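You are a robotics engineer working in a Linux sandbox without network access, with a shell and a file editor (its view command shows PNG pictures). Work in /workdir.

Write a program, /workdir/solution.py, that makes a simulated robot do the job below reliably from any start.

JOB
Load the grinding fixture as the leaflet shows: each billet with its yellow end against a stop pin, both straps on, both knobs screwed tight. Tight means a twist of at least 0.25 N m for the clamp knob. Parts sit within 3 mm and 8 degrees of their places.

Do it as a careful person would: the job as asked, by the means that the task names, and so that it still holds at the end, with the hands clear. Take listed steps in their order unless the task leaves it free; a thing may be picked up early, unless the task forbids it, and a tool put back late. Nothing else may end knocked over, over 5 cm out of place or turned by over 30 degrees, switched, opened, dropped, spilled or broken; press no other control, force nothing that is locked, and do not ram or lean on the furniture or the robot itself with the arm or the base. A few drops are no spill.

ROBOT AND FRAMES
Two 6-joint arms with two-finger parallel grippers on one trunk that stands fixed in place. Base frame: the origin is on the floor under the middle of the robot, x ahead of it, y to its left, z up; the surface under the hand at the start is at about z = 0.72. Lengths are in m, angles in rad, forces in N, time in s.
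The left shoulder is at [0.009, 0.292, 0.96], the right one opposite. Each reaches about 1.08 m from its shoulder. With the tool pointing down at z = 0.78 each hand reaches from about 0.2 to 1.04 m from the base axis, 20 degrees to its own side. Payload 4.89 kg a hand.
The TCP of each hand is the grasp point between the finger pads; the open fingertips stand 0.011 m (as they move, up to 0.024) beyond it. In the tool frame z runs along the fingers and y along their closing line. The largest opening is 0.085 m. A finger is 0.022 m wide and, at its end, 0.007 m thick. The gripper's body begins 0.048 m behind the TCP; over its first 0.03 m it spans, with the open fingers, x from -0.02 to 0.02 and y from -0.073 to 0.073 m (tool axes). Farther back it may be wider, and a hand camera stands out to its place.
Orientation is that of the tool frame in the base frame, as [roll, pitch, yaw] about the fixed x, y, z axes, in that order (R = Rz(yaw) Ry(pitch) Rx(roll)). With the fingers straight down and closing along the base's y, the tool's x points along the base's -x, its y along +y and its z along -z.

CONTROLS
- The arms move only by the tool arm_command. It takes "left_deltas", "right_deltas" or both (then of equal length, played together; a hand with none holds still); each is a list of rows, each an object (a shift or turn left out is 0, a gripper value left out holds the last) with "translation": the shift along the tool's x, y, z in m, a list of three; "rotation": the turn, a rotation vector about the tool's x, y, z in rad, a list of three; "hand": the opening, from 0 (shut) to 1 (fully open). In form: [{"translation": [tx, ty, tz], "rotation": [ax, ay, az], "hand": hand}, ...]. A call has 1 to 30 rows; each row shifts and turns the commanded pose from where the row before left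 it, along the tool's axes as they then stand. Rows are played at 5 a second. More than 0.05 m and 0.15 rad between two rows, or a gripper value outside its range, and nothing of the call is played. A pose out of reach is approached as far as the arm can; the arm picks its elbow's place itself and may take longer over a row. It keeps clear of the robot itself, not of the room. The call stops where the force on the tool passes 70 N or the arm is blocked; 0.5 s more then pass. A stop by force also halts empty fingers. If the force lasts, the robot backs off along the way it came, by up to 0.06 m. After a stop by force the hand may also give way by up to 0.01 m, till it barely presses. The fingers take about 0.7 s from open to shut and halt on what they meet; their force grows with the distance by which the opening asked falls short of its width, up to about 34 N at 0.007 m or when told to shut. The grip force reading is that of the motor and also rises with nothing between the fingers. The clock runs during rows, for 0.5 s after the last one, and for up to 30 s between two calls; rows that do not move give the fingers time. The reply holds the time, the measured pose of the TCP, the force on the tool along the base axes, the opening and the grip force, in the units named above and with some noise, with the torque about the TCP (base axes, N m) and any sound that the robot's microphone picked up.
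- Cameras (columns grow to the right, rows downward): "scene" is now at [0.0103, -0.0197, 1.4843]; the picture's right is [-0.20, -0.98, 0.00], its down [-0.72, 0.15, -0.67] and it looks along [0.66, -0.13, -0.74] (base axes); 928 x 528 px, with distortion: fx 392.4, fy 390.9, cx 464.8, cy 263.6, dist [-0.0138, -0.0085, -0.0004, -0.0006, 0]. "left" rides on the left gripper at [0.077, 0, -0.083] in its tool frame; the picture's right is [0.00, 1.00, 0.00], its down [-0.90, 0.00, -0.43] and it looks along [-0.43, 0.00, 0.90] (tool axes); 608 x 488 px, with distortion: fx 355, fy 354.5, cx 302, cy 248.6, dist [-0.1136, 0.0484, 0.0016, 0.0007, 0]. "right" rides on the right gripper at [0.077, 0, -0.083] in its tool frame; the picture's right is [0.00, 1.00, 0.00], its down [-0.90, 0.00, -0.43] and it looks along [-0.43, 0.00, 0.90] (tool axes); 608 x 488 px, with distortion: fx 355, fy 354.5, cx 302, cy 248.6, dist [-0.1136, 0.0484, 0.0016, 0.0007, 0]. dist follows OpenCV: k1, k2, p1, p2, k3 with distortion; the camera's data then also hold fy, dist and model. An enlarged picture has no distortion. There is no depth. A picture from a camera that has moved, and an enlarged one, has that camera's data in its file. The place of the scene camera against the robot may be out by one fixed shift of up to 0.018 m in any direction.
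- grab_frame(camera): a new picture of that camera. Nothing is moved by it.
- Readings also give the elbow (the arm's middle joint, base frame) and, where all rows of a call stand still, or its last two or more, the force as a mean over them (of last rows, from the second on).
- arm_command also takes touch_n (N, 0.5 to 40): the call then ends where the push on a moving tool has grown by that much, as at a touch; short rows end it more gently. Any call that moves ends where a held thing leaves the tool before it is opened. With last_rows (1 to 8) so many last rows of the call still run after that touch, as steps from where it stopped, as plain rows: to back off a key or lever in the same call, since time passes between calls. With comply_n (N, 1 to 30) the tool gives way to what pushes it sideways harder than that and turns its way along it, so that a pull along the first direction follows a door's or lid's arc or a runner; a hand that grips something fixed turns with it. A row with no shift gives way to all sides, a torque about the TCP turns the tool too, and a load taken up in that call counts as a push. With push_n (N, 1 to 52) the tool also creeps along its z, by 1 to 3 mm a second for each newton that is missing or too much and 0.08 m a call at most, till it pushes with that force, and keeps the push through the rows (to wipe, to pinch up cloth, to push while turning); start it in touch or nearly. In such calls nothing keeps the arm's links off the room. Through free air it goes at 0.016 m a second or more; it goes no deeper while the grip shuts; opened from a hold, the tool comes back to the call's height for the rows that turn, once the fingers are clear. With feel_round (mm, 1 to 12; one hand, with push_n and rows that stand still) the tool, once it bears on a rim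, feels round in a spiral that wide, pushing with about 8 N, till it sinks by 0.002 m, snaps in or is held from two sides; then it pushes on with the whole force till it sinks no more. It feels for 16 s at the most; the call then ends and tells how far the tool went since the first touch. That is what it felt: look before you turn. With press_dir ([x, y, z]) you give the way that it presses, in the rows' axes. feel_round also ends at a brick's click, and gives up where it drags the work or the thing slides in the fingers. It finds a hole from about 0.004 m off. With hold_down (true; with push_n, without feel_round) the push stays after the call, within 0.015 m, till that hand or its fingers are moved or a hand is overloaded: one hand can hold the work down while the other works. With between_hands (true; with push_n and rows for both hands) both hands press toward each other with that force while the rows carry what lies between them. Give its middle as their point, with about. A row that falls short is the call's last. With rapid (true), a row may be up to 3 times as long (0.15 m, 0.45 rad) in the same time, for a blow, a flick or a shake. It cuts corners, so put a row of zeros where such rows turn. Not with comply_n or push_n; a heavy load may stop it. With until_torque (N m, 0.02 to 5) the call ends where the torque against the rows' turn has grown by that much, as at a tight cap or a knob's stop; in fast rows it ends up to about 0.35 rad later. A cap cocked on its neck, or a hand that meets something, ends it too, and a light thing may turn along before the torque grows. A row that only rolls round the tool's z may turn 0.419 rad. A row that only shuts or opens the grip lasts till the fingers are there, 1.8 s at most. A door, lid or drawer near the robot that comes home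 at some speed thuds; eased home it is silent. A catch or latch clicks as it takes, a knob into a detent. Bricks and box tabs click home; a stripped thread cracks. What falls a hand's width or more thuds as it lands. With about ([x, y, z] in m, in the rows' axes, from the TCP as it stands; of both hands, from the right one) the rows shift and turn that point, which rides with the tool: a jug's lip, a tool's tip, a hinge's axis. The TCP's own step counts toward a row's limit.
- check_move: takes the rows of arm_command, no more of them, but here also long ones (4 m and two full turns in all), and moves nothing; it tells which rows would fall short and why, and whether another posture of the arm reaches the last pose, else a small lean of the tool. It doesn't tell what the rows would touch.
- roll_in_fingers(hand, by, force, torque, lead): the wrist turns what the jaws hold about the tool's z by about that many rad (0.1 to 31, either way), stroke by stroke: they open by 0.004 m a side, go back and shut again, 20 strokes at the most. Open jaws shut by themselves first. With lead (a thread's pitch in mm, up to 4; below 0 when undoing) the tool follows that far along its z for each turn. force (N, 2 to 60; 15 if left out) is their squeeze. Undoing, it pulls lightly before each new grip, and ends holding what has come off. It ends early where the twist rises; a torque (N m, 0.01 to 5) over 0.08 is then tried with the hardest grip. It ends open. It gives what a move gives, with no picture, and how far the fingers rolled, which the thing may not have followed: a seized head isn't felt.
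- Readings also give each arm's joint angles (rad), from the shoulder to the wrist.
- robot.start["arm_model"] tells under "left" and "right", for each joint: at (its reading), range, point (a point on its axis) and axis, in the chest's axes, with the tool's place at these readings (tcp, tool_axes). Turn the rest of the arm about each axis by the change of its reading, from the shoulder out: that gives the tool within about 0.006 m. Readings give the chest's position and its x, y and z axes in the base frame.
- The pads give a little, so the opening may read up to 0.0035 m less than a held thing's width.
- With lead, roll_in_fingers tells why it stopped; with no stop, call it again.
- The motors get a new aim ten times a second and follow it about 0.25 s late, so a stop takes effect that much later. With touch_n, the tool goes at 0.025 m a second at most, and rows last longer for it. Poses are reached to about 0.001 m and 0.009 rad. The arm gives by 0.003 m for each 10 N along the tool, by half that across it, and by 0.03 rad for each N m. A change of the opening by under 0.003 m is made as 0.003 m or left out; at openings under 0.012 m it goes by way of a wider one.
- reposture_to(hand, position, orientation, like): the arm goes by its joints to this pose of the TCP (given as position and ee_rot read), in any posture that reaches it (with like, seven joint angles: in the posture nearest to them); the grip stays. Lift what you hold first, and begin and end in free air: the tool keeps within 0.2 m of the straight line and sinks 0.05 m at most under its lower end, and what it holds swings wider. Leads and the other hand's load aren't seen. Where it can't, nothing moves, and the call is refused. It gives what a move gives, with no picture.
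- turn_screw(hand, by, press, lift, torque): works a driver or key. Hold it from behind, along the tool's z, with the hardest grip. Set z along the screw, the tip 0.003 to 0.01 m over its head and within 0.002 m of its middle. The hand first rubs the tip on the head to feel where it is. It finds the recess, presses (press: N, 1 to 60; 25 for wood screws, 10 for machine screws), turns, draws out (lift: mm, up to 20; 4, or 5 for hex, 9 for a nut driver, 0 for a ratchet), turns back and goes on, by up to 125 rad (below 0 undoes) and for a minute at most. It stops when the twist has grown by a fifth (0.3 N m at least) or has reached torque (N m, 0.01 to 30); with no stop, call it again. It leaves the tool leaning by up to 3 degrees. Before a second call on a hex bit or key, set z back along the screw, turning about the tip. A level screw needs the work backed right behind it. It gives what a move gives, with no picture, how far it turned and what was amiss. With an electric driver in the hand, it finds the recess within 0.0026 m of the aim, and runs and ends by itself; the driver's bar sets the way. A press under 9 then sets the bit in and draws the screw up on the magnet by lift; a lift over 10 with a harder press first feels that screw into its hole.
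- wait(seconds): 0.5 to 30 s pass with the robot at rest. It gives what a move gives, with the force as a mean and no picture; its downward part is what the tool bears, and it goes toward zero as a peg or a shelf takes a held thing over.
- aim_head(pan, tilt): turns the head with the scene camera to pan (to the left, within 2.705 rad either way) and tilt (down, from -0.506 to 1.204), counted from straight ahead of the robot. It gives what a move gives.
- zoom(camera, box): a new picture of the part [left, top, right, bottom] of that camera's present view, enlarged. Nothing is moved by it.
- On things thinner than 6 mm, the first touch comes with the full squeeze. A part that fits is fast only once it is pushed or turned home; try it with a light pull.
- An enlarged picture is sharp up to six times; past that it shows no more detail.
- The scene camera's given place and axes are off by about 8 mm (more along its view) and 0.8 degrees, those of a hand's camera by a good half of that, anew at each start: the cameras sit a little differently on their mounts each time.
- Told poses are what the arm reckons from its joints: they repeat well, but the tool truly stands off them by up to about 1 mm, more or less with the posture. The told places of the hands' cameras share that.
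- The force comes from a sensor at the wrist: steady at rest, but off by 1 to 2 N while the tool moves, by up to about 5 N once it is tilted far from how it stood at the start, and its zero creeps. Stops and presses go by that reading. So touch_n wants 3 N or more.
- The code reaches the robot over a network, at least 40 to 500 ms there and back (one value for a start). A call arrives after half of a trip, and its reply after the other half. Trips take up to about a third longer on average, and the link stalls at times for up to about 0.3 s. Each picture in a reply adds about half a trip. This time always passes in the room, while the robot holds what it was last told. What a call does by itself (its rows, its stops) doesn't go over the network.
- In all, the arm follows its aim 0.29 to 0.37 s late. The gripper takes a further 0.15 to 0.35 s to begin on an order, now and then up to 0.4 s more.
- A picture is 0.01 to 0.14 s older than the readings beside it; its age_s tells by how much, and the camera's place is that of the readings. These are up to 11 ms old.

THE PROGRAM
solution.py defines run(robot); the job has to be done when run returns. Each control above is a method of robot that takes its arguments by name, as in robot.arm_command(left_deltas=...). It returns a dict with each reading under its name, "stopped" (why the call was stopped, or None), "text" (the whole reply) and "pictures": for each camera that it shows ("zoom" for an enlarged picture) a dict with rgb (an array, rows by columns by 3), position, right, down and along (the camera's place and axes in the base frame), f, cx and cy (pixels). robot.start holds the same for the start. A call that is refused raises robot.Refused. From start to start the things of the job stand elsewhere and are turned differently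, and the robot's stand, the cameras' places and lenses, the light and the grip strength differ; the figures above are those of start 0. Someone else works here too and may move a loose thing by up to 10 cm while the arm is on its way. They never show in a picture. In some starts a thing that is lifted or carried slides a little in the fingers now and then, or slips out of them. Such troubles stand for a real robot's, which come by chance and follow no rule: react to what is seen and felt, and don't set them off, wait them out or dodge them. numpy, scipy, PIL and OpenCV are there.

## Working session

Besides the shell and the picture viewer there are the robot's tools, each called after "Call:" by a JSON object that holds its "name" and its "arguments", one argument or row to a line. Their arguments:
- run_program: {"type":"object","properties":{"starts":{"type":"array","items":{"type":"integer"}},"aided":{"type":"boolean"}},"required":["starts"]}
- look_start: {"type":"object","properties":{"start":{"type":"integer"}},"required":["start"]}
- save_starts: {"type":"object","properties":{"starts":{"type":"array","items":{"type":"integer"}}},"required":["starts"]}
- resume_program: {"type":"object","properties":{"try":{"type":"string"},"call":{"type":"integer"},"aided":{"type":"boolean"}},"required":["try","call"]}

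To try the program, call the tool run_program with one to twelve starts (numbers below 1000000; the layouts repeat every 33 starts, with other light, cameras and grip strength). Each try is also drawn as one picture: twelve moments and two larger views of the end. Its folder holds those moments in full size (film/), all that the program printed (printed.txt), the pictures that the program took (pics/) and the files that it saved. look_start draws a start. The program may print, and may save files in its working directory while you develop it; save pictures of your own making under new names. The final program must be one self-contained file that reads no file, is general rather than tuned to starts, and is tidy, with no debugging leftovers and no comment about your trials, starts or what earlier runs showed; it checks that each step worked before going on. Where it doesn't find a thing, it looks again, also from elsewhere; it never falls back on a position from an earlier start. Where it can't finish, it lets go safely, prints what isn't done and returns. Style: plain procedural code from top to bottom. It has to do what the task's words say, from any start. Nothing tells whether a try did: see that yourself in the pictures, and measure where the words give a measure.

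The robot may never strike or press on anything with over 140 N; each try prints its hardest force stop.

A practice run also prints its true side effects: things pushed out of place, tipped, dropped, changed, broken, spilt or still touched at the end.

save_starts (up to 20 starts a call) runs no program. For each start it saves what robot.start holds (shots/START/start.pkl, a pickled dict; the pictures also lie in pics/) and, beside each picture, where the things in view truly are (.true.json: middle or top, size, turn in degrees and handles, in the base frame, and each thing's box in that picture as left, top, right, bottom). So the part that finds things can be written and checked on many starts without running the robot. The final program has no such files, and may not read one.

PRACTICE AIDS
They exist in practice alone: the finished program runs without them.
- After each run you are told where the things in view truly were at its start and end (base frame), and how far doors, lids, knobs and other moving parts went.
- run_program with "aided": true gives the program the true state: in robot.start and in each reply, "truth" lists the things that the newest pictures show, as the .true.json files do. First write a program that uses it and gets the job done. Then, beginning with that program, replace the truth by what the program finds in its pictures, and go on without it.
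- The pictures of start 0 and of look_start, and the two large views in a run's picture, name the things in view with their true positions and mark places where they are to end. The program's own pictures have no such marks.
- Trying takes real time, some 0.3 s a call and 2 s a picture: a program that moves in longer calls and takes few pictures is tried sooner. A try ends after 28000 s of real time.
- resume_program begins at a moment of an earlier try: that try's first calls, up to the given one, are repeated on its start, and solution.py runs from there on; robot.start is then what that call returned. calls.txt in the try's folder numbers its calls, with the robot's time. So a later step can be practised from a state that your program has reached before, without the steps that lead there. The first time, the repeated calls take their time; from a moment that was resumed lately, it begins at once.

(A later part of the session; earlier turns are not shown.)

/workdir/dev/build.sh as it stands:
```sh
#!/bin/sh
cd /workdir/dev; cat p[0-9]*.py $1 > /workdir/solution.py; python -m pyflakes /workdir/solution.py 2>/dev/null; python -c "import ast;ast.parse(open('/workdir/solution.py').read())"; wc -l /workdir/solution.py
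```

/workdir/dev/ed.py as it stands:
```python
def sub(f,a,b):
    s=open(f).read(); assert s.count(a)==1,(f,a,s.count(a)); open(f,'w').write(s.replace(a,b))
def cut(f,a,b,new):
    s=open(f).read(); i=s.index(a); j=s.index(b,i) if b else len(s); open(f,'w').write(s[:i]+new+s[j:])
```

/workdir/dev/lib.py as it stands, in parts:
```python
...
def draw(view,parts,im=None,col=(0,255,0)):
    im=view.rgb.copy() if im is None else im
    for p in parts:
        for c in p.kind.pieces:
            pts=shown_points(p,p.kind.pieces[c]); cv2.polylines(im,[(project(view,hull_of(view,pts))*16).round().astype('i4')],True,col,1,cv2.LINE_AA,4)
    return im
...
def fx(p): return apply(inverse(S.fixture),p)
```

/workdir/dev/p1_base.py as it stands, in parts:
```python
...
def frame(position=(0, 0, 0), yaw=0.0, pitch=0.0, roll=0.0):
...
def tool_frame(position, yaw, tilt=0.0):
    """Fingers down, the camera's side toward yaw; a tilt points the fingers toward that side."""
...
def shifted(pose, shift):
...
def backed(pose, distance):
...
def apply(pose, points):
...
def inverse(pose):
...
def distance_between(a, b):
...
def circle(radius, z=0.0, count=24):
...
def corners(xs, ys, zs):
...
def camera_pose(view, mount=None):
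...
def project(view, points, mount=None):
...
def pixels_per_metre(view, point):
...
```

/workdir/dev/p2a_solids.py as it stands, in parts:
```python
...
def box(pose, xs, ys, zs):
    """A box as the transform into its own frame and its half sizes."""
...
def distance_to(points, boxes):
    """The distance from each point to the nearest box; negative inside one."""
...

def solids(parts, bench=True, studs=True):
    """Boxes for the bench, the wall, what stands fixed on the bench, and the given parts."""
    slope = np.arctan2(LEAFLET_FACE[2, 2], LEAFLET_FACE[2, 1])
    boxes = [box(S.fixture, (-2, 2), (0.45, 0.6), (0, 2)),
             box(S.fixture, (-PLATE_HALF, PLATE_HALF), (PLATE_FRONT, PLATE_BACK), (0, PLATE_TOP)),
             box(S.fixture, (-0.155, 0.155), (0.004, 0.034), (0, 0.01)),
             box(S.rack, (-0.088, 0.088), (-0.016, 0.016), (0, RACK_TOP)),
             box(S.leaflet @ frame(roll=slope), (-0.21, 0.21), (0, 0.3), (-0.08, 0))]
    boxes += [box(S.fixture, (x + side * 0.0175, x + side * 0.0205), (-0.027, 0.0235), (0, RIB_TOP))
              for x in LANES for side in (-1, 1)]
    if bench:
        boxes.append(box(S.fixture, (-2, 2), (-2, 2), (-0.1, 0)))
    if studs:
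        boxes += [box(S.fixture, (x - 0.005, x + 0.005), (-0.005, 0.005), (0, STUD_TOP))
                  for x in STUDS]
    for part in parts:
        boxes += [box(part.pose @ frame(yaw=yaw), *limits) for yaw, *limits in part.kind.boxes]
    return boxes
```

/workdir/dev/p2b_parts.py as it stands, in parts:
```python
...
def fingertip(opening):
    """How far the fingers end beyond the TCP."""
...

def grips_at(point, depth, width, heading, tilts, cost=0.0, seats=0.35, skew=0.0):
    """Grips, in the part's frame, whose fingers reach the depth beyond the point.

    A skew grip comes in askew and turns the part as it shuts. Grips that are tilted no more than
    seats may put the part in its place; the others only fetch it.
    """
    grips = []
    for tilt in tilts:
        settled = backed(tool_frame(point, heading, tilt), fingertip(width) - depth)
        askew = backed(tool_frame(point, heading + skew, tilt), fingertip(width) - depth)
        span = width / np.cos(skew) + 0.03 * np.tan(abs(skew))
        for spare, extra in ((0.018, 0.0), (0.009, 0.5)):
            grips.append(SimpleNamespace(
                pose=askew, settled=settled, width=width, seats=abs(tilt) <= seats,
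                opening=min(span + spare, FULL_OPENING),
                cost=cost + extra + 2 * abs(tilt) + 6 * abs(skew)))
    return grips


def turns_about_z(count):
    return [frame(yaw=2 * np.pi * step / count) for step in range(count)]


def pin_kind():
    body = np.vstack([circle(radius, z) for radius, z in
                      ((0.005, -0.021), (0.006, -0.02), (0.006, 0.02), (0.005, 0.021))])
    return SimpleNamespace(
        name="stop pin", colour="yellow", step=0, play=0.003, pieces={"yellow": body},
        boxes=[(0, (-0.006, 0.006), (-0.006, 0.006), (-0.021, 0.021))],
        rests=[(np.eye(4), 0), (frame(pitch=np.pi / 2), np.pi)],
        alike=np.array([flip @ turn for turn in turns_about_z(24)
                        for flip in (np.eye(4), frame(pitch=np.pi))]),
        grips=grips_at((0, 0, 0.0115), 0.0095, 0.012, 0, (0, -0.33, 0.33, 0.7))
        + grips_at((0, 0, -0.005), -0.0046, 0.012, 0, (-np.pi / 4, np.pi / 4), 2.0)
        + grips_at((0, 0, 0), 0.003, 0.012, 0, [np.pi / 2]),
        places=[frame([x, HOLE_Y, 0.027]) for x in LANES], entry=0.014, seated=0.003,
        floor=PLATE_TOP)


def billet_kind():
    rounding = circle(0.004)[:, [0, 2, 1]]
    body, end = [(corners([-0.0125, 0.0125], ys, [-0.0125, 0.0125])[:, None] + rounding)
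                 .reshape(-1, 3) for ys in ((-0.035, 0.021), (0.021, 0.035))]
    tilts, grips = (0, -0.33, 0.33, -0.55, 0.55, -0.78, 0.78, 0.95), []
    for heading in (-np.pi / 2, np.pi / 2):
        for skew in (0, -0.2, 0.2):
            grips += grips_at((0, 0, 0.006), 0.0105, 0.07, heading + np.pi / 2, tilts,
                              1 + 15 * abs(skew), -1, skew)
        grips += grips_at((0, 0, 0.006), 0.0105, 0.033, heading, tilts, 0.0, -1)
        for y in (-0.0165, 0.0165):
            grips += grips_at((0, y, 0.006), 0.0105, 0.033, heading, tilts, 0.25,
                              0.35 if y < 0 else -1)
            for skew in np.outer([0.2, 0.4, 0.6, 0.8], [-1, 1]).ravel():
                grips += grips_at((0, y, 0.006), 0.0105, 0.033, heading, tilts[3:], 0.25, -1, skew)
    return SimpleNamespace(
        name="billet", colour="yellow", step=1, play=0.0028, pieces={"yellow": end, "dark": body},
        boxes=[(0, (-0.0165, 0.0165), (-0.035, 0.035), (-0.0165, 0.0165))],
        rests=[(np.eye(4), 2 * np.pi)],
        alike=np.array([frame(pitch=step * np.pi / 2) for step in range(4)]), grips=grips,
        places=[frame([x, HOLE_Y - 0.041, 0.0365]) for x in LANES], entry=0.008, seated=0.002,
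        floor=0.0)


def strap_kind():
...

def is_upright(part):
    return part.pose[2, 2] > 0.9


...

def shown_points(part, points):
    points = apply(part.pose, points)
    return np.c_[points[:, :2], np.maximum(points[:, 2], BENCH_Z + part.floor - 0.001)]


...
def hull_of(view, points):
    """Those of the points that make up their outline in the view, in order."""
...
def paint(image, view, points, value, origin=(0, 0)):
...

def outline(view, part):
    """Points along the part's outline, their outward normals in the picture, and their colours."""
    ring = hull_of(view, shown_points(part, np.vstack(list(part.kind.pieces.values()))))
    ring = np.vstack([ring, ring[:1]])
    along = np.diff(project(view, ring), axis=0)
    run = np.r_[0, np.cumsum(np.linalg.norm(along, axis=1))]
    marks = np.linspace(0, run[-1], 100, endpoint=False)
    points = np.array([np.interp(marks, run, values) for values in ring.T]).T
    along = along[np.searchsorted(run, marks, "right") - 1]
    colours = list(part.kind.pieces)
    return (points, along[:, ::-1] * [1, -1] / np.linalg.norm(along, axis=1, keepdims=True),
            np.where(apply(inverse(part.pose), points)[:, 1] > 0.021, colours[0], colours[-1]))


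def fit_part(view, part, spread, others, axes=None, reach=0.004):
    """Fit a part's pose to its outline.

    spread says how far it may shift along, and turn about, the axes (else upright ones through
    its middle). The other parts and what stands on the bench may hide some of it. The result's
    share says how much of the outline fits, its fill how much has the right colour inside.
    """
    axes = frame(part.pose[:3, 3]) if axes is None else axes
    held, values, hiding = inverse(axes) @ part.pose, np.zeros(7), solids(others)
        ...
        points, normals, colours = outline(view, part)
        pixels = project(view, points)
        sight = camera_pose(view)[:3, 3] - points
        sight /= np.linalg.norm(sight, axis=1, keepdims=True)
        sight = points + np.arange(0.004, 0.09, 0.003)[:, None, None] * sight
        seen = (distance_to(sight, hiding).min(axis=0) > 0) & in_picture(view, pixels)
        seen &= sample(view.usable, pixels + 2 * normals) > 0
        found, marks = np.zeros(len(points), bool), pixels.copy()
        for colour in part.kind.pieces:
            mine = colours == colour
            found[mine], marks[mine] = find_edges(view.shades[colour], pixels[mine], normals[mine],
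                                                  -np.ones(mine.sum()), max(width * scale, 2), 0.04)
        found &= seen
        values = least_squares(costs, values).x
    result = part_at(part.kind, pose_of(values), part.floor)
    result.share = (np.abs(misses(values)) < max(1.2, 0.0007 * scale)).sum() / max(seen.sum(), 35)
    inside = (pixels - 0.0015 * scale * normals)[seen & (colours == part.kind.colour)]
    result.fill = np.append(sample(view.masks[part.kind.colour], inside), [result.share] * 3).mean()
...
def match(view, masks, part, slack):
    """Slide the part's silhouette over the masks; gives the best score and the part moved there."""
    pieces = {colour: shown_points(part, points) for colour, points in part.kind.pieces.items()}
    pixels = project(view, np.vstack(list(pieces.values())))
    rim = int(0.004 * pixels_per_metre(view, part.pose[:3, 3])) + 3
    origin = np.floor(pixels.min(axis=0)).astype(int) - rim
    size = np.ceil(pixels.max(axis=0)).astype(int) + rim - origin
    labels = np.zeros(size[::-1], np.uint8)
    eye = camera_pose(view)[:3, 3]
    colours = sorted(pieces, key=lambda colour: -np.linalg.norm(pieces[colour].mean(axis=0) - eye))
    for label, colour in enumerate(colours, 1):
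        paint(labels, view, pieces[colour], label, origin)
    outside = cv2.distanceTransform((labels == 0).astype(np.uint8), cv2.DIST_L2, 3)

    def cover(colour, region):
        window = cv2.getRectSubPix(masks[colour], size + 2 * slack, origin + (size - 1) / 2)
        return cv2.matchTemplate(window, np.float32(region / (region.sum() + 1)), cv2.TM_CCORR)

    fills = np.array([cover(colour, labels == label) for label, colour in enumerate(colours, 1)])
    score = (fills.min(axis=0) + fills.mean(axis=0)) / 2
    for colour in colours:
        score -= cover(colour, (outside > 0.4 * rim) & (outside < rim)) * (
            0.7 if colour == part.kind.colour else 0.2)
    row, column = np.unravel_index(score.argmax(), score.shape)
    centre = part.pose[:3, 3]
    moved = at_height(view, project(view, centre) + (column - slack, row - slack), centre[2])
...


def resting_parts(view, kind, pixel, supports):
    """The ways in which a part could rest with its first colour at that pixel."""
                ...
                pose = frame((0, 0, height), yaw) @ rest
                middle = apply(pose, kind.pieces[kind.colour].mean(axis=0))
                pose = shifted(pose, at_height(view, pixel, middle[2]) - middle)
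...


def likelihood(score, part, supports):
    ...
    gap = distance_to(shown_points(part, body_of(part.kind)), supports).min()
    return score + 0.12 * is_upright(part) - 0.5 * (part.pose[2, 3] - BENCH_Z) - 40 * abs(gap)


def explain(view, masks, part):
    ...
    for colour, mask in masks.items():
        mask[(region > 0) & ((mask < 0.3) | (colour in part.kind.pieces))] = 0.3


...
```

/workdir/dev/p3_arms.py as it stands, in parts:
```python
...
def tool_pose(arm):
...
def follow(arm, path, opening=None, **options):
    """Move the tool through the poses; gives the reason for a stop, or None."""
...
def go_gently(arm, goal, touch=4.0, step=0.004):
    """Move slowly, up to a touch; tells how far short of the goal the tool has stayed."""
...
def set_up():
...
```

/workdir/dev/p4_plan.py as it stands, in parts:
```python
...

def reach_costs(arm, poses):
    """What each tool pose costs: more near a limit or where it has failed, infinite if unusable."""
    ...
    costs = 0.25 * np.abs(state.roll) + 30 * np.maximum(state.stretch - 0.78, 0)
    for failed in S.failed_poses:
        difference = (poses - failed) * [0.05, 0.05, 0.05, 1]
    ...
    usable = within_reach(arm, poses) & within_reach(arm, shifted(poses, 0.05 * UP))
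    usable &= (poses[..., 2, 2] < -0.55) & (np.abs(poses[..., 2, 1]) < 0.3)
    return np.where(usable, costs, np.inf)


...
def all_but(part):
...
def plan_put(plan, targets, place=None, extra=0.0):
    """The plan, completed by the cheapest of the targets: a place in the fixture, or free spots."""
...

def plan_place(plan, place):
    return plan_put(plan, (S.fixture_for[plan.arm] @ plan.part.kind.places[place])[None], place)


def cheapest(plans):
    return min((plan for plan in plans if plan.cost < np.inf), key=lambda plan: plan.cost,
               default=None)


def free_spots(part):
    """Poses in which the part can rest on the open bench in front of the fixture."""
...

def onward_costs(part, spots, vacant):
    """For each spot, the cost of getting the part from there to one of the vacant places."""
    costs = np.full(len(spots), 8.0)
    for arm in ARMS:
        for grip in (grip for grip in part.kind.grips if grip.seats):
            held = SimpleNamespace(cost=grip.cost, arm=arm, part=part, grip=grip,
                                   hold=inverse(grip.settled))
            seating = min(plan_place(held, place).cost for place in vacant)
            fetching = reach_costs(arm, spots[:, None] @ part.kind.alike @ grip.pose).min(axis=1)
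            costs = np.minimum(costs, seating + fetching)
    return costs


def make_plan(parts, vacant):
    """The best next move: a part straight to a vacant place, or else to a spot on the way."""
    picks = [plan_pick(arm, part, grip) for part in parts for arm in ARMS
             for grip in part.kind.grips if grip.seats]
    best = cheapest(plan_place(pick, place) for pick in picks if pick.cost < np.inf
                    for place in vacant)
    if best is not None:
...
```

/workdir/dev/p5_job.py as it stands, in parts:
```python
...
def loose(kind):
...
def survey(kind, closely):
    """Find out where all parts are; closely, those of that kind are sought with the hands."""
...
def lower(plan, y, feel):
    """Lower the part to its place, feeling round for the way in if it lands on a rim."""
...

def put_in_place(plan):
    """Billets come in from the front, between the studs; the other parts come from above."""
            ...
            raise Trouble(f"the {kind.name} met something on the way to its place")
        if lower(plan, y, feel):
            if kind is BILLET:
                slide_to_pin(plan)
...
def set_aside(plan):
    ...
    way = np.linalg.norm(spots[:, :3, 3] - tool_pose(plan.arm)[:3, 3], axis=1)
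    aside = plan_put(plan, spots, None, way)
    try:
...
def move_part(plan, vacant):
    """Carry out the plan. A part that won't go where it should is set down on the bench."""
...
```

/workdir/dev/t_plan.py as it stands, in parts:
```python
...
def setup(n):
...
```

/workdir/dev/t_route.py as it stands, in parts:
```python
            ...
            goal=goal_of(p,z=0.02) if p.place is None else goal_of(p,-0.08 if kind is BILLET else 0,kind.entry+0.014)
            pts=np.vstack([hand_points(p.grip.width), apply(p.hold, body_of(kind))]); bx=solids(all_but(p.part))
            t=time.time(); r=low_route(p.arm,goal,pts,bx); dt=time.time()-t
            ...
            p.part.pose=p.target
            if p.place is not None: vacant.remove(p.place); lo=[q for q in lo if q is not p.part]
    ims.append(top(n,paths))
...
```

```bash
cd /workdir/dev; cp -r . ../dev_bak015 2>/dev/null; python - <<'EOF'
from ed import *
# thread start
sub('p5_job.py','''def put_in_place(plan):''','''def start_thread(arm):
    """Turn the knob while pressing it home; a light pull tells whether its thread has caught."""
    follow(arm, [S.aim[arm] @ frame(yaw=0.14 * step) for step in range(1, 15)], push_n=9)
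    pressed = tool_pose(arm)
    go_gently(arm, shifted(pressed, 0.016 * UP), 18.0, step=0.002)
    return distance_between(tool_pose(arm), pressed) < 0.004


def put_in_place(plan):''')
sub('p5_job.py','''        if lower(plan, y, feel):
''','''        if lower(plan, y, feel) and (kind is not KNOB or start_thread(plan.arm)):
''')
# boxes of parts
sub('p2a_solids.py','''def solids(parts''','''def boxes_of(part):
    return [box(part.pose @ frame(yaw=yaw), *limits) for yaw, *limits in part.kind.boxes]


def solids(parts''')
cut('p2a_solids.py','    for part in parts:\n        boxes +=',None,'    return boxes + [one for part in parts for one in boxes_of(part)]\n')
cut('p4_plan.py','def plan_place','def cheapest','''def plan_place(plan, place):
    """The plan, completed by that place; it is no good while another loose part lies there."""
    target = S.fixture_for[plan.arm] @ plan.part.kind.places[place]
    blocked = any(distance_to(apply(target, plan.part.kind.body), boxes_of(other)).min() < 0.002
                  for other in all_but(plan.part)
                  if other.place is None and distance_between(other.pose, target) < 0.1)
    return plan_put(plan, target[None], place, np.inf if blocked else 0.0)


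''')
cut('p4_plan.py','def onward_costs','def make_plan','''def onward_costs(part, spots, vacant):
    """For each spot, the cost of getting the part from there to one of the vacant places."""
    costs = np.where(is_upright(spots), 8.0, 20.0)
    for arm in ARMS:
        for grip in part.kind.grips:
            if grip.seats:
                held = SimpleNamespace(cost=grip.cost, arm=arm, part=part, grip=grip,
                                       hold=inverse(grip.settled))
                onward = min(plan_place(held, place).cost for place in vacant)
            elif points_down(grip.pose) and not is_upright(spots).all():
                onward = 8.0 + grip.cost
            else:
                continue
            fetching = reach_costs(arm, spots[:, None] @ part.kind.alike @ grip.pose).min(axis=1)
            costs = np.minimum(costs, onward + fetching)
    return costs


''')
sub('p4_plan.py','''    usable &= (poses[..., 2, 2] < -0.55) & (np.abs(poses[..., 2, 1]) < 0.3)
    return np.where(usable, costs, np.inf)''','''    return np.where(usable & points_down(poses), costs, np.inf)''')
sub('p4_plan.py','''def reach_costs''','''def points_down(poses):
    """Whether the tool is steep enough, and its fingers level enough, to work on the bench."""
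    return (poses[..., 2, 2] < -0.55) & (np.abs(poses[..., 2, 1]) < 0.3)


def reach_costs''')
sub('p5_job.py','''    aside = plan_put(plan, spots, None, way)''','''    aside = plan_put(plan, spots, None, way + 3 * ~is_upright(spots))''')
f='p2b_parts.py'
cut(f,'def grips_at','def turns_about_z','''def grips_at(point, depth, width, heading, tilts, cost=0.0, seats=0.35, skew=0.0, roll=0.0):
    """Grips, in the part's frame, whose fingers reach the depth beyond the point.

    A skew grip comes in askew and turns the part as it shuts; a rolled one comes from the part's
    side. Grips that are tilted no more than seats may put the part in its place; the others only
    fetch it or turn it over.
    """
    grips, base = [], frame(point, roll=roll)
    for tilt in tilts:
        settled, askew = (backed(base @ tool_frame((0, 0, 0), heading + turn, tilt),
                                 fingertip(width) - depth) for turn in (0, skew))
        span = width / np.cos(skew) + 0.03 * np.tan(abs(skew))
        for spare, extra in ((0.018, 0.0), (0.009, 0.5)):
            grips.append(SimpleNamespace(
                pose=askew, settled=settled, width=width, seats=abs(tilt) + abs(roll) <= seats,
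                opening=min(span + spare, FULL_OPENING),
                cost=cost + extra + 2 * abs(tilt) + 6 * abs(skew)))
    return grips


def body_of(boxes):
    """Points all over a part's boxes, each of which is given by its yaw and its limits."""
    return np.vstack([apply(frame(yaw=yaw), corners(*[
        np.linspace(low, high, 2 + int((high - low) / 0.013)) for low, high in limits]))
        for yaw, *limits in boxes])


''')
cut(f,'def pin_kind','def shown_points','''def pin_kind():
    rod = np.vstack([circle(radius, z) for radius, z in
                     ((0.005, -0.021), (0.006, -0.02), (0.006, 0.02), (0.005, 0.021))])
    boxes = [(0, (-0.006, 0.006), (-0.006, 0.006), (-0.021, 0.021))]
    return SimpleNamespace(
        name="stop pin", colour="yellow", step=0, pieces=[("yellow", rod)],
        boxes=boxes, body=body_of(boxes), rests=[(np.eye(4), 0), (ON_END, np.pi)],
        alike=np.array([flip @ turn for turn in turns_about_z(24)
                        for flip in (np.eye(4), UPSIDE_DOWN)]),
        grips=grips_at((0, 0, 0.0115), 0.0095, 0.012, 0, (0, -0.33, 0.33, 0.7))
        + grips_at((0, 0, -0.005), -0.0046, 0.012, 0, SLANTS, 2.0)
        + grips_at((0, 0, 0), 0.003, 0.012, 0, [np.pi / 2]),
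        places=[frame([x, HOLE_Y, 0.027]) for x in LANES],
        play=0.003, entry=0.014, seated=0.003, floor=PLATE_TOP)


def billet_kind():
    rounding = circle(0.004)[:, [0, 2, 1]]
    shank, end = [(corners([-0.0125, 0.0125], ys, [-0.0125, 0.0125])[:, None] + rounding)
                  .reshape(-1, 3) for ys in ((-0.035, 0.021), (0.021, 0.035))]
    boxes = [(0, (-0.0165, 0.0165), (-0.035, 0.035), (-0.0165, 0.0165))]
    tilts, grips = (0, -0.33, 0.33, -0.55, 0.55, -0.78, 0.78, 0.95), []
    for heading in (-np.pi / 2, np.pi / 2):
        for skew in (0, -0.2, 0.2):
            grips += grips_at((0, 0, 0.006), 0.0105, 0.07, heading + np.pi / 2, tilts,
                              1 + 15 * abs(skew), -1, skew)
        grips += grips_at((0, 0, 0.006), 0.0105, 0.033, heading, tilts, 0.0, -1)
        for y in (-0.0165, 0.0165):
            grips += grips_at((0, y, 0.006), 0.0105, 0.033, heading, tilts, 0.25,
                              0.35 if y < 0 else -1)
            for skew in np.outer([0.2, 0.4, 0.6, 0.8], [-1, 1]).ravel():
                grips += grips_at((0, y, 0.006), 0.0105, 0.033, heading, tilts[3:], 0.25, -1, skew)
    return SimpleNamespace(
        name="billet", colour="yellow", step=1, pieces=[("yellow", end), ("dark", shank)],
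        boxes=boxes, body=body_of(boxes), rests=[(np.eye(4), 2 * np.pi)],
        alike=np.array([frame(pitch=step * np.pi / 2) for step in range(4)]), grips=grips,
        places=[frame([x, HOLE_Y - 0.041, 0.0365]) for x in LANES],
        play=0.0028, entry=0.008, seated=0.002, floor=0.0)


def strap_kind():
    bar = (-0.047, 0.047), (-0.013, 0.013), (-0.004, 0.01)
    lug = (-0.014, 0.014), (-0.013, 0.013), (-0.01, -0.004)
    boxes = [(0, *bar), (0, *lug)]
    grips = [grip for x in (0, -0.015, 0.015) for grip in
             grips_at((x, 0, 0.0045), 0.0055, 0.026, 0, (0, -0.33, 0.33, 0.6), 50 * abs(x))]
    grips += grips_at((0, 0, 0.0045), 0.005, 0.026, 0, SLANTS, 1.0)
    grips += grips_at((0, 0, -0.005), 0.005, 0.026, 0, SLANTS, 1.0, roll=np.pi)
    for roll in (-np.pi / 2, np.pi / 2):
        grips += grips_at((0, 0, 0), 0.002, 0.02, 0, SLANTS, 1.0, roll=roll)
    return SimpleNamespace(
        name="strap", colour="blue", step=2,
        pieces=[("blue", corners(*bar)), ("blue", corners(*lug))], boxes=boxes, body=body_of(boxes),
        rests=[(np.eye(4), np.pi), (UPSIDE_DOWN, np.pi), (ON_SIDE, 2 * np.pi), (ON_END, 2 * np.pi)],
        alike=np.array(turns_about_z(2)), grips=grips,
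        places=[frame([x, 0, 0.057]) for x in STUDS],
        play=0.0035, entry=0.0347, seated=0.0045, floor=0.0)


def knob_kind():
    lobe = np.vstack([circle(radius, z) for radius, z in
                      ((0.0024, 0.0), (0.0036, 0.003), (0.0036, 0.0102), (0.0022, 0.013))])
    star = (circle(0.017, 0, 6)[:, None] + lobe).reshape(-1, 3)
    boxes = [(step * np.pi / 3, (-0.02, 0.02), (-0.007, 0.007), (0, 0.013)) for step in range(3)]
    boxes.append((0, (-0.0115, 0.0115), (-0.0115, 0.0115), (-0.013, 0)))
    return SimpleNamespace(
        name="knob", colour="red", step=3, pieces=[("red", star)], boxes=boxes, body=body_of(boxes),
        rests=[(np.eye(4), np.pi / 3), (UPSIDE_DOWN, np.pi / 3), (ON_END, 2 * np.pi),
               (frame(pitch=1.0), 2 * np.pi)],
        alike=np.array(turns_about_z(24)),
        grips=grips_at((0, 0, 0.007), 0.006, 0.041, 0, (0, -0.33, 0.33, 0.6, *SLANTS), seats=0.0)
        + grips_at((0, 0, -0.005), 0.011, 0.041, 0, SLANTS, roll=np.pi),
        places=[frame([x, 0, 0.089]) for x in STUDS],
        play=0.004, entry=0.0057, seated=0.002, floor=0.0)


SLANTS = (-np.pi / 4, np.pi / 4)
UPSIDE_DOWN, ON_SIDE, ON_END = frame(roll=np.pi), frame(roll=np.pi / 2), frame(pitch=np.pi / 2)
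PIN, BILLET, STRAP, KNOB = KINDS = pin_kind(), billet_kind(), strap_kind(), knob_kind()


def part_at(kind, pose, floor=0.0):
    """A part; what it has below the floor, a height over the bench, is hidden in a hole."""
    return SimpleNamespace(kind=kind, pose=pose, floor=floor, place=None)


def is_upright(pose):
    return pose[..., 2, 2] > 0.9


''')
cut(f,'def outline','def fit_part','''def outline(view, part):
    """Points along the part's outline, their outward normals in the picture, and their colours."""
    rings = [hull_of(view, shown_points(part, points)) for _, points in part.kind.pieces]
    hulls = [project(view, ring).astype(np.float32) for ring in rings]
    spacing = cv2.arcLength(cv2.convexHull(np.vstack(hulls)), True) / 100
    found = []
    for (colour, _), ring, hull in zip(part.kind.pieces, rings, hulls):
        along = np.roll(hull, -1, axis=0) - hull
        run = np.r_[0, np.cumsum(np.linalg.norm(along, axis=1))]
        marks = np.arange(spacing / 2, run[-1], spacing)
        points = np.array([np.interp(marks, run, np.r_[values, values[0]]) for values in ring.T]).T
        along = along[np.searchsorted(run, marks, "right") - 1]
        normals = along[:, ::-1] * [1, -1] / np.linalg.norm(along, axis=1, keepdims=True)
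        bare = np.array([all(cv2.pointPolygonTest(other, pixel, False) < 0 for other in hulls)
                         for pixel in project(view, points) + normals])
        found.append((points[bare], normals[bare], np.full(bare.sum(), colour)))
    return [np.concatenate(column) for column in zip(*found)]


''')
sub(f,'is_upright(part):\n        spread','is_upright(part.pose):\n        spread')
sub(f,'''        for colour in part.kind.pieces:
            mine = colours == colour''','''        for colour in set(colours):
            mine = colours == colour''')
cut(f,'    pieces = {colour: shown_points','    outside = cv2.dist','''    eye = camera_pose(view)[:3, 3]
    pieces = sorted(((colour, shown_points(part, points)) for colour, points in part.kind.pieces),
                    key=lambda piece: -np.linalg.norm(piece[1].mean(axis=0) - eye))
    pixels = project(view, np.vstack([points for _, points in pieces]))
    rim = int(0.004 * pixels_per_metre(view, part.pose[:3, 3])) + 3
    origin = np.floor(pixels.min(axis=0)).astype(int) - rim
    size = np.ceil(pixels.max(axis=0)).astype(int) + rim - origin
    labels, colours = np.zeros(size[::-1], np.uint8), list(dict(pieces))
    for colour, points in pieces:
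        paint(labels, view, points, 1 + colours.index(colour), origin)
''')
sub(f,'kind.pieces[kind.colour].mean(axis=0)','kind.pieces[0][1].mean(axis=0)')
sub(f,'0.12 * is_upright(part) -','0.12 * is_upright(part.pose) -')
sub(f,'(colour in part.kind.pieces)','(colour in dict(part.kind.pieces))')
import re
for g in ('p2b_parts.py','p4_plan.py','p5_job.py'):
    s=open(g).read(); s=re.sub(r'body_of\((kind|part\.kind|plan\.part\.kind)\)',r'\1.body',s); open(g,'w').write(s)
sub('lib.py','''        for c in p.kind.pieces:
            pts=shown_points(p,p.kind.pieces[c]);''','''        for c,pts in p.kind.pieces:
            pts=shown_points(p,pts);''')
EOF
sed -i 's/body_of(kind)/kind.body/g' t_route.py; ./build.sh x_debug.py; cat t_find.py t_hold.py; (time python t_plan.py) 2>&1 | cut -c1-260
```

```text
1481 /workdir/solution.py
from lib import *
import collections
stat=collections.defaultdict(list); extra=[]
for run in sys.argv[1:]:
    log=load_run(run); idx=[i for i,e in enumerate(log) if e['ctx']=='survey'][1::2]
    idx=idx[::2][:9]+[i for i,e in enumerate(log) if e['ctx']=='search'][:4]
    for i in idx:
        v,tr=entry(log,i); n=len(S.placed); kind=KINDS[0 if n<4 else 1 if n<8 else 2 if n<10 else 3]
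        read_colours(v); ps=find_parts(v,S.placed,KINDS[kind.step:])
        for t in tr:
            k=NAMES[t['name']]
            if k.step<kind.step: continue
            c=np.array(t['centre']); infix=abs(fx(c)[0])<0.14 and -0.04<fx(c)[1]<0.07
            m=[p for p in ps if p.kind is k and np.linalg.norm(p.pose[:3,3]-c)<0.012]
            ps=[p for p in ps if not any(p is q for q in m[:1])]
            if v.camera!='scene' and not (in_picture(v,project(v,c),50) and sample(v.usable,project(v,c)[None])[0]): continue
            stat[k.name,bool(infix),v.camera!='scene'].append((m[0].score,evidence(m[0]),np.linalg.norm(m[0].pose[:3,3]-c)*1000) if m else (np.nan,)*3)
        extra+=[(run,i,v.camera,p.kind.name,fx(p.pose[:3,3]).round(3),'%.2f %.2f %.2f'%(p.score,p.share,p.fill)) for p in ps]
for k in sorted(stat):
    a=np.array(stat[k]); ok=a[~np.isnan(a[:,0])]; print(k,len(a),'missed',len(a)-len(ok),*( [ok.min(0).round(2),ok.max(0).round(2)] if len(ok) else []))
for e in extra:
  if not (e[3]=='stop pin' and abs(e[4][0])<0.14 and 0<e[4][1]<0.07): print('EXTRA',*e)
exec(open('/workdir/dev/lib.py').read())
for d in sys.argv[1:]:
    log=load_run(d)
    for i,e in enumerate(log):
        if e['ctx']!='measure_hold': continue
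        v,T=entry(log,i); name,hold,pose,width=e['extra']; kind=KN[name]; read_colours(v)
        others=[p for p in S.parts if distance_between(p.pose,pose)>1e-6]
        ex=part_at(kind,v.tool@hold); pads=backed(v.tool,0.01-fingertip(width))
        f=fit_part(v,ex,PINCHED,others,pads)
        t=[true_part(t) for t in T if NAMES[t['name']] is kind]; k=np.argmin([distance_between(q.pose,ex.pose) for q in t]); tt=[x for x in T if NAMES[x['name']] is kind][k]
        loc=lambda p:((inverse(v.tool)@p.pose-hold)[:3,3]*1000).round(1)
        print(d,i,name,'true',loc(t[k]),'tilt',tt['tilt'],'fit',loc(f),'%.1f deg'%np.degrees(angle_between(f.pose,ex.pose)),'share %.2f'%f.share)
0 12 -135 1.9s pR0:-0(0.2) pR1:0(0.2) pR2:-0(0.2) pR3:-0(0.2) lL3:-0(0.8) lL0:0(1.2) lLs:-45(10.5) lLs:-0(8.0) lLs:-0(8.0) lLs:-0(8.0) lLs:-0(8.0) lLs:-0(8.0) lLs:-0(8.0) lLs:-0(8.0) rRs:0(8.3) rRs:-0(8.0) rRs:-0(8.0) rRs:-0(8.0) rRs:-0(8.0) rRs:-0(8.0) rRs:-0
1 12 -135 2.6s pR1:0(0.1) pR2:0(0.1) pR3:-0(0.1) pL0:-0(0.3) lL3:0(1.0) lLs:-0(8.2) lLs:0(8.0) lLs:0(8.0) lLs:0(8.0) lLs:0(8.0) lLs:0(8.0) lLs:0(8.0) lLs:0(8.0) lLs:0(8.0) rR0:-0(0.3) rRs:-0(8.1) rRs:-0(8.0) rRs:-0(8.0) rRs:-0(8.0) rRs:-0(8.0) rRs:-0(8.0) rRs:
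2 12 -135 1.8s pR2:-0(0.1) pR3:-0(0.1) pR1:-0(0.3) pR0:-19(0.7) lL2:-0(0.9) lL1:-0(1.2) lLs:-19(9.2) lLs:0(8.3) lLs:0(8.3) lLs:0(8.3) lLs:0(8.3) lLs:0(8.3) lLs:0(8.3) lLs:0(8.3) rLs:-0(8.2) rLs:-0(8.0) rLs:-0(8.0) rLs:-0(8.0) rLs:-0(8.0) rLs:-0(8.0) rLs:-0(8.0
3 12 -135 1.9s pR2:-0(0.1) pR3:-0(0.1) pR1:-0(0.3) pR0:-19(0.7) lL3:-0(0.9) lL2:-0(0.9) lLs:-0(1.7) lL1:-0(0.8) lRs:-45(10.3) lLs:0(8.2) lLs:0(8.0) lLs:0(8.0) lLs:0(8.0) lLs:0(8.0) rRs:-0(8.3) rRs:-0(8.0) rRs:-0(8.0) rRs:-0(8.0) rRs:-0(8.0) rRs:-0(8.0) rRs:-0(
4 12 -135 1.7s pR3:0(0.1) pL0:-0(0.2) pL1:-0(0.3) pL2:-0(0.3) lLs:0(8.2) lLs:0(8.0) lLs:0(8.0) lLs:0(8.0) lLs:0(8.0) lLs:0(8.0) lLs:0(8.0) lLs:0(8.0) lLs:0(8.0) lLs:0(8.0) rR1:-0(0.1) rL0:0(0.6) nL1:0(0.0) nL0:-0(0.0)
5 12 -135 1.8s pR1:-0(0.1) pR2:0(0.1) pR3:-0(0.3) pL0:-0(0.3) lLs:-0(8.4) lLs:0(8.0) lLs:0(8.0) lLs:0(8.0) lLs:0(8.0) lLs:0(8.0) lLs:0(8.0) lLs:0(8.0) lLs:0(8.0) lLs:0(8.0) rR1:-0(0.1) rL0:0(0.6) nL0:0(0.0) nL1:0(0.0)
6 12 -135 1.1s pR2:-0(0.2) pR3:0(0.3) pR1:-0(0.3) pRs:-45(5.2) pR0:-19(0.7) lL1:-0(1.0) lLs:-0(8.4) lLs:-0(8.0) lLs:-0(8.0) lLs:-0(8.0) lLs:-0(8.0) lLs:-0(8.0) lLs:-0(8.0) lLs:-0(8.0) lLs:-0(8.0) rR1:-0(0.2) rRs:0(8.2) rRs:-0(8.1) rRs:-0(8.1) rRs:-0(8.1) rRs:-
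7 12 -90 1.4s pR1:0(0.3) pR2:0(0.3) pR3:0(0.3) pR0:-19(0.8) lL0:-0(0.9) lLs:-0(8.2) lLs:-0(8.0) lLs:-0(8.0) lLs:-0(8.0) lLs:-0(8.0) lLs:-0(8.0) lLs:-0(8.0) lLs:-0(8.0) lLs:-0(8.0) rR1:0(0.5) rRs:0(9.1) rRs:0(8.0) rRs:0(8.0) rRs:0(8.0) rRs:0(8.0) rRs:0(8.0) rRs
8 12 -135 1.7s pR2:0(0.1) pR3:0(0.1) pL0:-0(0.3) pL1:-0(0.3) lLs:-0(8.2) lLs:-0(8.0) lLs:-0(8.0) lLs:-0(8.0) lLs:-0(8.0) lLs:-0(8.0) lLs:-0(8.0) lLs:-0(8.0) lLs:-0(8.0) lLs:-0(8.0) rR1:0(0.1) rL0:0(0.6) nR1:0(0.0) nL0:0(0.0)
9 12 -90 0.9s pR3:0(0.3) pR2:0(0.8) pR1:-19(1.0) pR0:-19(1.4) lL0:-0(0.7) lLs:-0(8.2) lLs:-0(8.0) lLs:-0(8.0) lLs:-0(8.0) lLs:-0(8.0) lLs:-0(8.0) lLs:-0(8.0) lLs:-0(8.0) lLs:-0(8.0) rL1:-0(0.6) rRs:-0(8.4) rRs:-0(8.0) rRs:-0(8.0) rRs:-0(8.0) rRs:-0(8.0) rRs:-0
10 12 -135 1.7s pR3:0(0.1) pL0:-0(0.2) pL1:-0(0.3) pL2:-0(0.3) lLs:-0(8.1) lLs:-0(8.1) lLs:-0(8.1) lLs:-0(8.1) lLs:-0(8.1) lLs:-0(8.1) lLs:-0(8.1) lLs:-0(8.1) lLs:-0(8.1) lLs:-0(8.1) rR1:-0(0.1) rL0:0(0.4) nL1:-0(0.0) nL0:0(0.0)
11 12 -136 1.7s pR3:0(0.1) pL0:-0(0.2) pL1:-0(0.3) pL2:-0(0.3) lLs:0(8.3) lLs:0(8.0) lLs:0(8.0) lLs:0(8.0) lLs:0(8.0) lLs:0(8.0) lLs:0(8.0) lLs:0(8.0) lLs:0(8.0) lLs:0(8.0) rR1:0(0.1) rL0:-0(0.6) nL1:-0(0.0) nL0:-0(0.1)
12 12 -90 1.3s pR3:0(0.3) pR2:0(0.8) pR1:-19(1.0) pR0:-19(1.4) lLs:-0(8.1) lLs:-0(8.0) lLs:-0(8.0) lLs:-0(8.0) lLs:-0(8.0) lLs:-0(8.0) lLs:-0(8.0) lLs:-0(8.0) lLs:-0(8.0) lLs:-0(8.0) rR1:0(0.6) rL0:0(0.7) nR1:0(0.0) nRs:-0(0.1) nL0:0(0.0)
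13 12 -135 1.4s pR1:0(0.1) pR2:-0(0.1) pR3:0(0.1) pL0:-0(0.3) lLs:-0(8.1) lLs:-0(8.0) lLs:-0(8.0) lLs:-0(8.0) lLs:-0(8.0) lLs:-0(8.0) lLs:-0(8.0) lLs:-0(8.0) lLs:-0(8.0) lLs:-0(8.0) rR0:-0(0.1) rR1:0(0.1) nL0:-0(0.0) nR1:-0(0.0)
14 12 -134 1.3s pR1:-0(0.1) pR2:-0(0.1) pR3:-0(0.1) pL0:-0(0.3) lL3:0(1.0) lL1:-0(1.4) lLs:0(8.1) lLs:0(8.0) lLs:0(8.0) lLs:0(8.0) lLs:0(8.0) lLs:0(8.0) lLs:0(8.0) lLs:0(8.0) rRs:-0(8.1) rRs:0(8.0) rRs:0(8.0) rRs:0(8.0) rRs:0(8.0) rRs:0(8.0) rRs:0(8.0) rRs:0(8
15 12 -135 1.4s pR1:0(0.1) pR2:0(0.1) pR3:0(0.1) pL0:-0(0.3) lLs:0(8.2) lLs:-0(8.1) lLs:-0(8.1) lLs:-0(8.1) lLs:-0(8.1) lLs:-0(8.1) lLs:-0(8.1) lLs:-0(8.1) lLs:-0(8.1) lLs:-0(8.1) rR0:-0(0.1) rR1:-0(0.2) nR1:0(0.0) nL0:-0(0.0)
16 12 -92 0.9s pR2:0(0.3) pR3:-0(0.3) pR1:-19(0.9) pR0:-19(1.0) lL0:-0(0.8) lLs:-0(8.2) lLs:-0(8.0) lLs:-0(8.0) lLs:-0(8.0) lLs:-0(8.0) lLs:-0(8.0) lLs:-0(8.0) lLs:-0(8.0) lLs:-0(8.0) rL1:-0(0.5) rRs:-0(8.5) rRs:0(8.0) rRs:0(8.0) rRs:0(8.0) rRs:0(8.0) rRs:0(8.
17 12 -134 1.4s pR1:-0(0.1) pR2:-0(0.1) pR3:0(0.1) pL0:-0(0.3) lL2:-0(0.9) lLs:0(8.3) lLs:0(8.0) lLs:0(8.0) lLs:0(8.0) lLs:0(8.0) lLs:0(8.0) lLs:0(8.0) lLs:0(8.0) lLs:0(8.0) rR0:0(0.4) rRs:0(8.2) rRs:-0(8.0) rRs:-0(8.0) rRs:-0(8.0) rRs:-0(8.0) rRs:-0(8.0) rRs:
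18 12 -136 1.2s pR2:-0(0.1) pR3:-0(0.1) pL1:-0(0.3) pL0:-0(0.6) lL3:-0(0.9) lL2:-0(1.0) lLs:-0(8.3) lLs:-0(8.0) lLs:-0(8.0) lLs:-0(8.0) lLs:-0(8.0) lLs:-0(8.0) lLs:-0(8.0) lLs:-0(8.0) rL0:0(0.5) rRs:-0(8.2) rRs:0(8.0) rRs:0(8.0) rRs:0(8.0) rRs:0(8.0) rRs:0(8.0
19 12 -135 1.9s pR3:0(0.1) pL2:-0(0.3) pL1:-0(0.5) pL0:-19(0.8) lL3:-0(1.0) lL0:-0(1.0) lLs:-45(10.6) lLs:0(8.0) lLs:0(8.0) lLs:0(8.0) lLs:0(8.0) lLs:0(8.0) lLs:0(8.0) lLs:0(8.0) rRs:0(8.2) rRs:-0(8.0) rRs:-0(8.0) rRs:-0(8.0) rRs:-0(8.0) rRs:-0(8.0) rRs:-0(8.0

real	5m15.668s
user	5m55.129s
sys	0m14.978s
```

```bash
cd /workdir/dev; sed -i 's/if p.place is not None: vacant.remove(p.place);/if p.place is not None: p.part.place=p.place; vacant.remove(p.place);/' t_plan.py t_route.py
cat > t_over.py <<'EOF'
exec(open('/workdir/dev/t_plan.py').read().split("if __name__")[0])
rng=np.random.default_rng(int(sys.argv[1]))
for n in map(int,sys.argv[2:]):
    for kind in (STRAP,KNOB):
      for r in (1,2,3):
        setup(n); S.parts=[p for p in S.parts if p.kind.step>=kind.step]
        for k in KINDS[:kind.step]:
            for i,pl in enumerate(k.places): p=part_at(k,S.fixture@pl); p.place=i; S.parts.append(p)
        q=[p for p in S.parts if p.kind is kind][0]; rest=kind.rests[r][0]
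        while True:
            q.pose=S.fixture@frame([rng.uniform(-.2,.3),rng.uniform(-.15,.15),-apply(rest,kind.body)[:,2].min()],rng.uniform(0,7))@rest
            if distance_to(apply(q.pose,kind.body),solids(all_but(q),bench=False)).min()>0.005: break
        out=[fx(q.pose[:3,3])[:2].round(2)]; tm=0
        for _ in range(5):
            t=time.time(); p=make_plan([q],[0,1]); tm=max(tm,time.time()-t)
            if p is None: out.append('NONE'); break
            q.pose=p.target; out.append('%s%s:%.0f(%.1f)z%.1f'%(p.arm[0].upper(),'s' if p.place is None else p.place,tilt(p.pick),p.cost,q.pose[2,2]))
            if p.place is not None: break
        print(n,kind.name,r,'%.1fs'%tm,*out,flush=True)
EOF
nproc; (python t_plan.py > o_plan.txt &) ; python t_over.py 0 0 9 5 12; sleep 45; cut -c1-250 o_plan.txt | awk '{print $1,$4,NF-4, ($0 ~ /NONE/)}' | tr '\n' ';'
```

```text
2
0 strap 1 0.6s [ 0.12 -0.07] NONE
0 strap 2 0.7s [-0.19  0.09] Rs:-45(12.7)z0.0 Ls:-56(1.9)z1.0 R0:0(0.1)z1.0
0 strap 3 0.7s [-0.11  0.11] Rs:-45(12.7)z0.0 Ls:-56(2.0)z1.0 R0:-0(0.1)z1.0
0 knob 1 2.1s [0.04 0.12] Rs:-45(11.4)z0.0 Rs:-45(1.6)z1.0 R0:-0(0.0)z1.0
0 knob 2 1.8s [ 0.25 -0.08] Ls:-45(1.9)z1.0 R0:-0(0.0)z1.0
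0 knob 3 1.7s [-0.16  0.1 ] Rs:-11(2.0)z1.0 R0:-0(0.0)z1.0
9 strap 1 0.6s [-0.08  0.11] Ls:-45(12.5)z0.0 Ls:-56(1.8)z1.0 L1:0(0.3)z1.0
9 strap 2 0.8s [-0.03 -0.1 ] Ls:45(12.6)z0.0 Rs:-56(2.0)z1.0 R1:0(0.3)z1.0
9 strap 3 0.7s [ 0.2  -0.08] Rs:-56(2.5)z1.0 R1:0(0.3)z1.0
9 knob 1 2.2s [ 0.   -0.09] Ls:-45(11.2)z0.0 Ls:-45(1.6)z1.0 L1:-0(0.0)z1.0
9 knob 2 1.9s [ 0.09 -0.06] Ls:-45(1.8)z1.0 R1:-0(0.0)z1.0
9 knob 3 2.0s [-0.1   0.13] Ls:11(2.0)z1.0 L1:-0(0.0)z1.0
5 strap 1 0.7s [0.02 0.14] Rs:-45(12.5)z0.0 Rs:-56(2.4)z1.0 R1:-0(0.1)z1.0
5 strap 2 0.7s [ 0.27 -0.01] Rs:45(13.1)z0.0 Ls:-56(1.9)z1.0 L0:0(0.3)z1.0
5 strap 3 0.7s [ 0.27 -0.12] Ls:-56(1.9)z1.0 L0:-0(0.3)z1.0
5 knob 1 2.3s [0.26 0.14] Ls:-45(11.4)z0.0 Ls:-45(1.6)z1.0 L0:0(0.0)z1.0
5 knob 2 1.8s [0.23 0.14] Rs:-45(2.6)z1.0 L0:-0(0.0)z1.0
5 knob 3 1.9s [-0.13  0.14] Rs:-38(1.1)z1.0 L0:-0(0.0)z1.0
12 strap 1 0.7s [-0.18  0.07] Ls:-45(12.2)z0.0 Ls:-56(1.8)z1.0 L1:0(0.3)z1.0
12 strap 2 0.5s [-0.17  0.1 ] Ls:-45(12.7)z0.0 Ls:-56(2.1)z1.0 L1:0(0.3)z1.0
12 strap 3 1.0s [ 0.08 -0.07] Ls:45(12.5)z0.0 Ls:-56(1.9)z1.0 L1:-0(0.3)z1.0
12 knob 1 2.4s [ 0.24 -0.08] Rs:-45(11.2)z0.0 Rs:-45(1.6)z1.0 L1:0(0.0)z1.0
12 knob 2 2.3s [0.2  0.02] Rs:-45(11.4)z0.0 Rs:45(1.6)z1.0 L1:0(0.0)z1.0
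12 knob 3 2.2s [0.01 0.1 ] Ls:-21(1.5)z1.0 L1:-0(0.0)z1.0
0 2.6s 14 0;1 2.5s 13 0;2 1.6s 14 0;3 1.6s 14 0;4 2.0s 14 0;5 2.4s 14 0;6 1.4s 15 0;7 1.5s 12 0;8 2.2s 14 0;9 1.1s 12 0;10 2.0s 12 0;11 1.8s 13 0;12 1.8s 13 0;13 1.4s 13 0;14 1.3s 12 0;
```

```bash
cd /workdir/dev; python - <<'EOF'
from ed import *
f='p2b_parts.py'
cut(f,'    grips += grips_at((0, 0, 0.0045), 0.005, 0.026, 0, SLANTS, 1.0)','    return SimpleNamespace(\n        name="strap"','''    grips += grips_at((0, 0, 0.0045), 0.005, 0.026, 0, SLANTS, 0.3)
    for tilts, cost in ((SLANTS, 0.3), ([0], 4.0)):
        grips += grips_at((0, 0, -0.005), 0.005, 0.026, 0, tilts, cost, roll=np.pi)
        for roll in (-np.pi / 2, np.pi / 2):
            grips += grips_at((0, 0, 0), 0.002, 0.02, 0, tilts, cost, roll=roll)
''')
sub(f,'''        + grips_at((0, 0, -0.005), 0.011, 0.041, 0, SLANTS, roll=np.pi),''','''        + grips_at((0, 0, -0.005), 0.011, 0.041, 0, SLANTS, roll=np.pi)
        + grips_at((0, 0, 0), 0.01, 0.041, 0, [0], 4.0, roll=np.pi),''')
f='p4_plan.py'
sub(f,'''8.0, 20.0)''','''8.0, 25.0)''')
sub(f,'''            elif points_down(grip.pose) and not is_upright(spots).all():
                onward = 8.0 + grip.cost
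''','''            elif not is_upright(spots).all():
                onward = grip.cost + (8.0 if points_down(grip.pose) else 14.0)
''')
sub(f,'''    for failed in S.failed_poses:''','''    costs += 10 * np.maximum(poses[..., 2, 2] + 0.64, 0)
    for failed in S.failed_poses:''')
EOF
cat > x_over.py <<'EOF'


def rest_of(kind,pose):
    return int(np.argmax([ (r[0][2,:3]@pose[2,:3]) if kind is STRAP and i<2 else (abs(r[0][2,:3]@pose[2,:3]) if kind is STRAP else -abs(r[0][2,2]-pose[2,2])) for i,r in enumerate(kind.rests)]))
def overturn(kind,near,want):
    global onward_costs
    survey(PIN,False)
    part=min(loose(kind),key=lambda p:np.linalg.norm(p.pose[:3,3]-near))
    old=onward_costs
    onward_costs=lambda part,spots,vacant: np.array([0 if rest_of(kind,s)==want else np.inf for s in spots])+20*np.maximum(np.linalg.norm(apply(inverse(S.fixture),spots[:,:3,3])[:,:2]-(0.1,-0.12),axis=1)-0.2,0)
    try:
        plan=make_plan([part],[])
        if plan is None: print('no plan',kind.name,want); return near
        move_part(plan,[])
        return plan.target[:3,3]
    except Trouble as t: print('Trying again:',t); return near
    finally: onward_costs=old
def run(robot):
    S.robot, S.reply, S.fixture, S.fixture_for = robot, robot.start, None, {}
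    S.aim = {arm: tool_pose(arm) for arm in ARMS}
    S.mount = {camera: np.zeros(6) for camera in ARMS + ("scene",)}
    S.parts, S.placed, S.failed_poses, S.tight = [], [], [], set()
    set_up(); survey(PIN,False)
    kind=KNOB if robot.start['left_position'][2]*1e4%2<1 else KNOB
    st={k.name:[p.pose[:3,3] for p in loose(k)] for k in (STRAP,KNOB)}
    for kind,i,wants in ((KNOB,0,(2,1)),(STRAP,0,(3,1)),(KNOB,1,(2,)),(STRAP,1,(3,2))):
        near=st[kind.name][i]
        for w in wants: near=overturn(kind,near,w)
    for kind in (KNOB,STRAP):
        for _ in range(6):
            survey(PIN,False)
            ps=[p for p in loose(kind) if not is_upright(p.pose)]
            if not ps: break
            try:
                plan=make_plan(ps,[0,1])
                if plan is None: print('no plan'); break
                move_part(plan,[0,1])
            except Trouble as t: print('Trying again:',t)
EOF
./build.sh "x_over.py x_debug.py"; python t_over.py 0 0 | head -3
```

```text
1522 /workdir/solution.py
0 strap 1 0.7s [ 0.12 -0.07] NONE
0 strap 2 1.2s [-0.19  0.09] Rs:-45(12.7)z0.0 Ls:-56(2.6)z1.0 R0:0(0.1)z1.0
0 strap 3 1.1s [-0.11  0.11] Rs:-45(12.7)z0.0 Ls:-56(2.7)z1.0 R0:-0(0.1)z1.0Traceback (most recent call last):
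  File "/workdir/dev/t_over.py", line 19, in <module>
    print(n,kind.name,r,'%.1fs'%tm,*out,flush=True)
    ~~~~~^^^^^^^^^^^^^^^^^^^^^^^^^^^^^^^^^^^^^^^^^^
BrokenPipeError: [Errno 32] Broken pipe
Exception ignored on flushing sys.stdout:
BrokenPipeError: [Errno 32] Broken pipe
```

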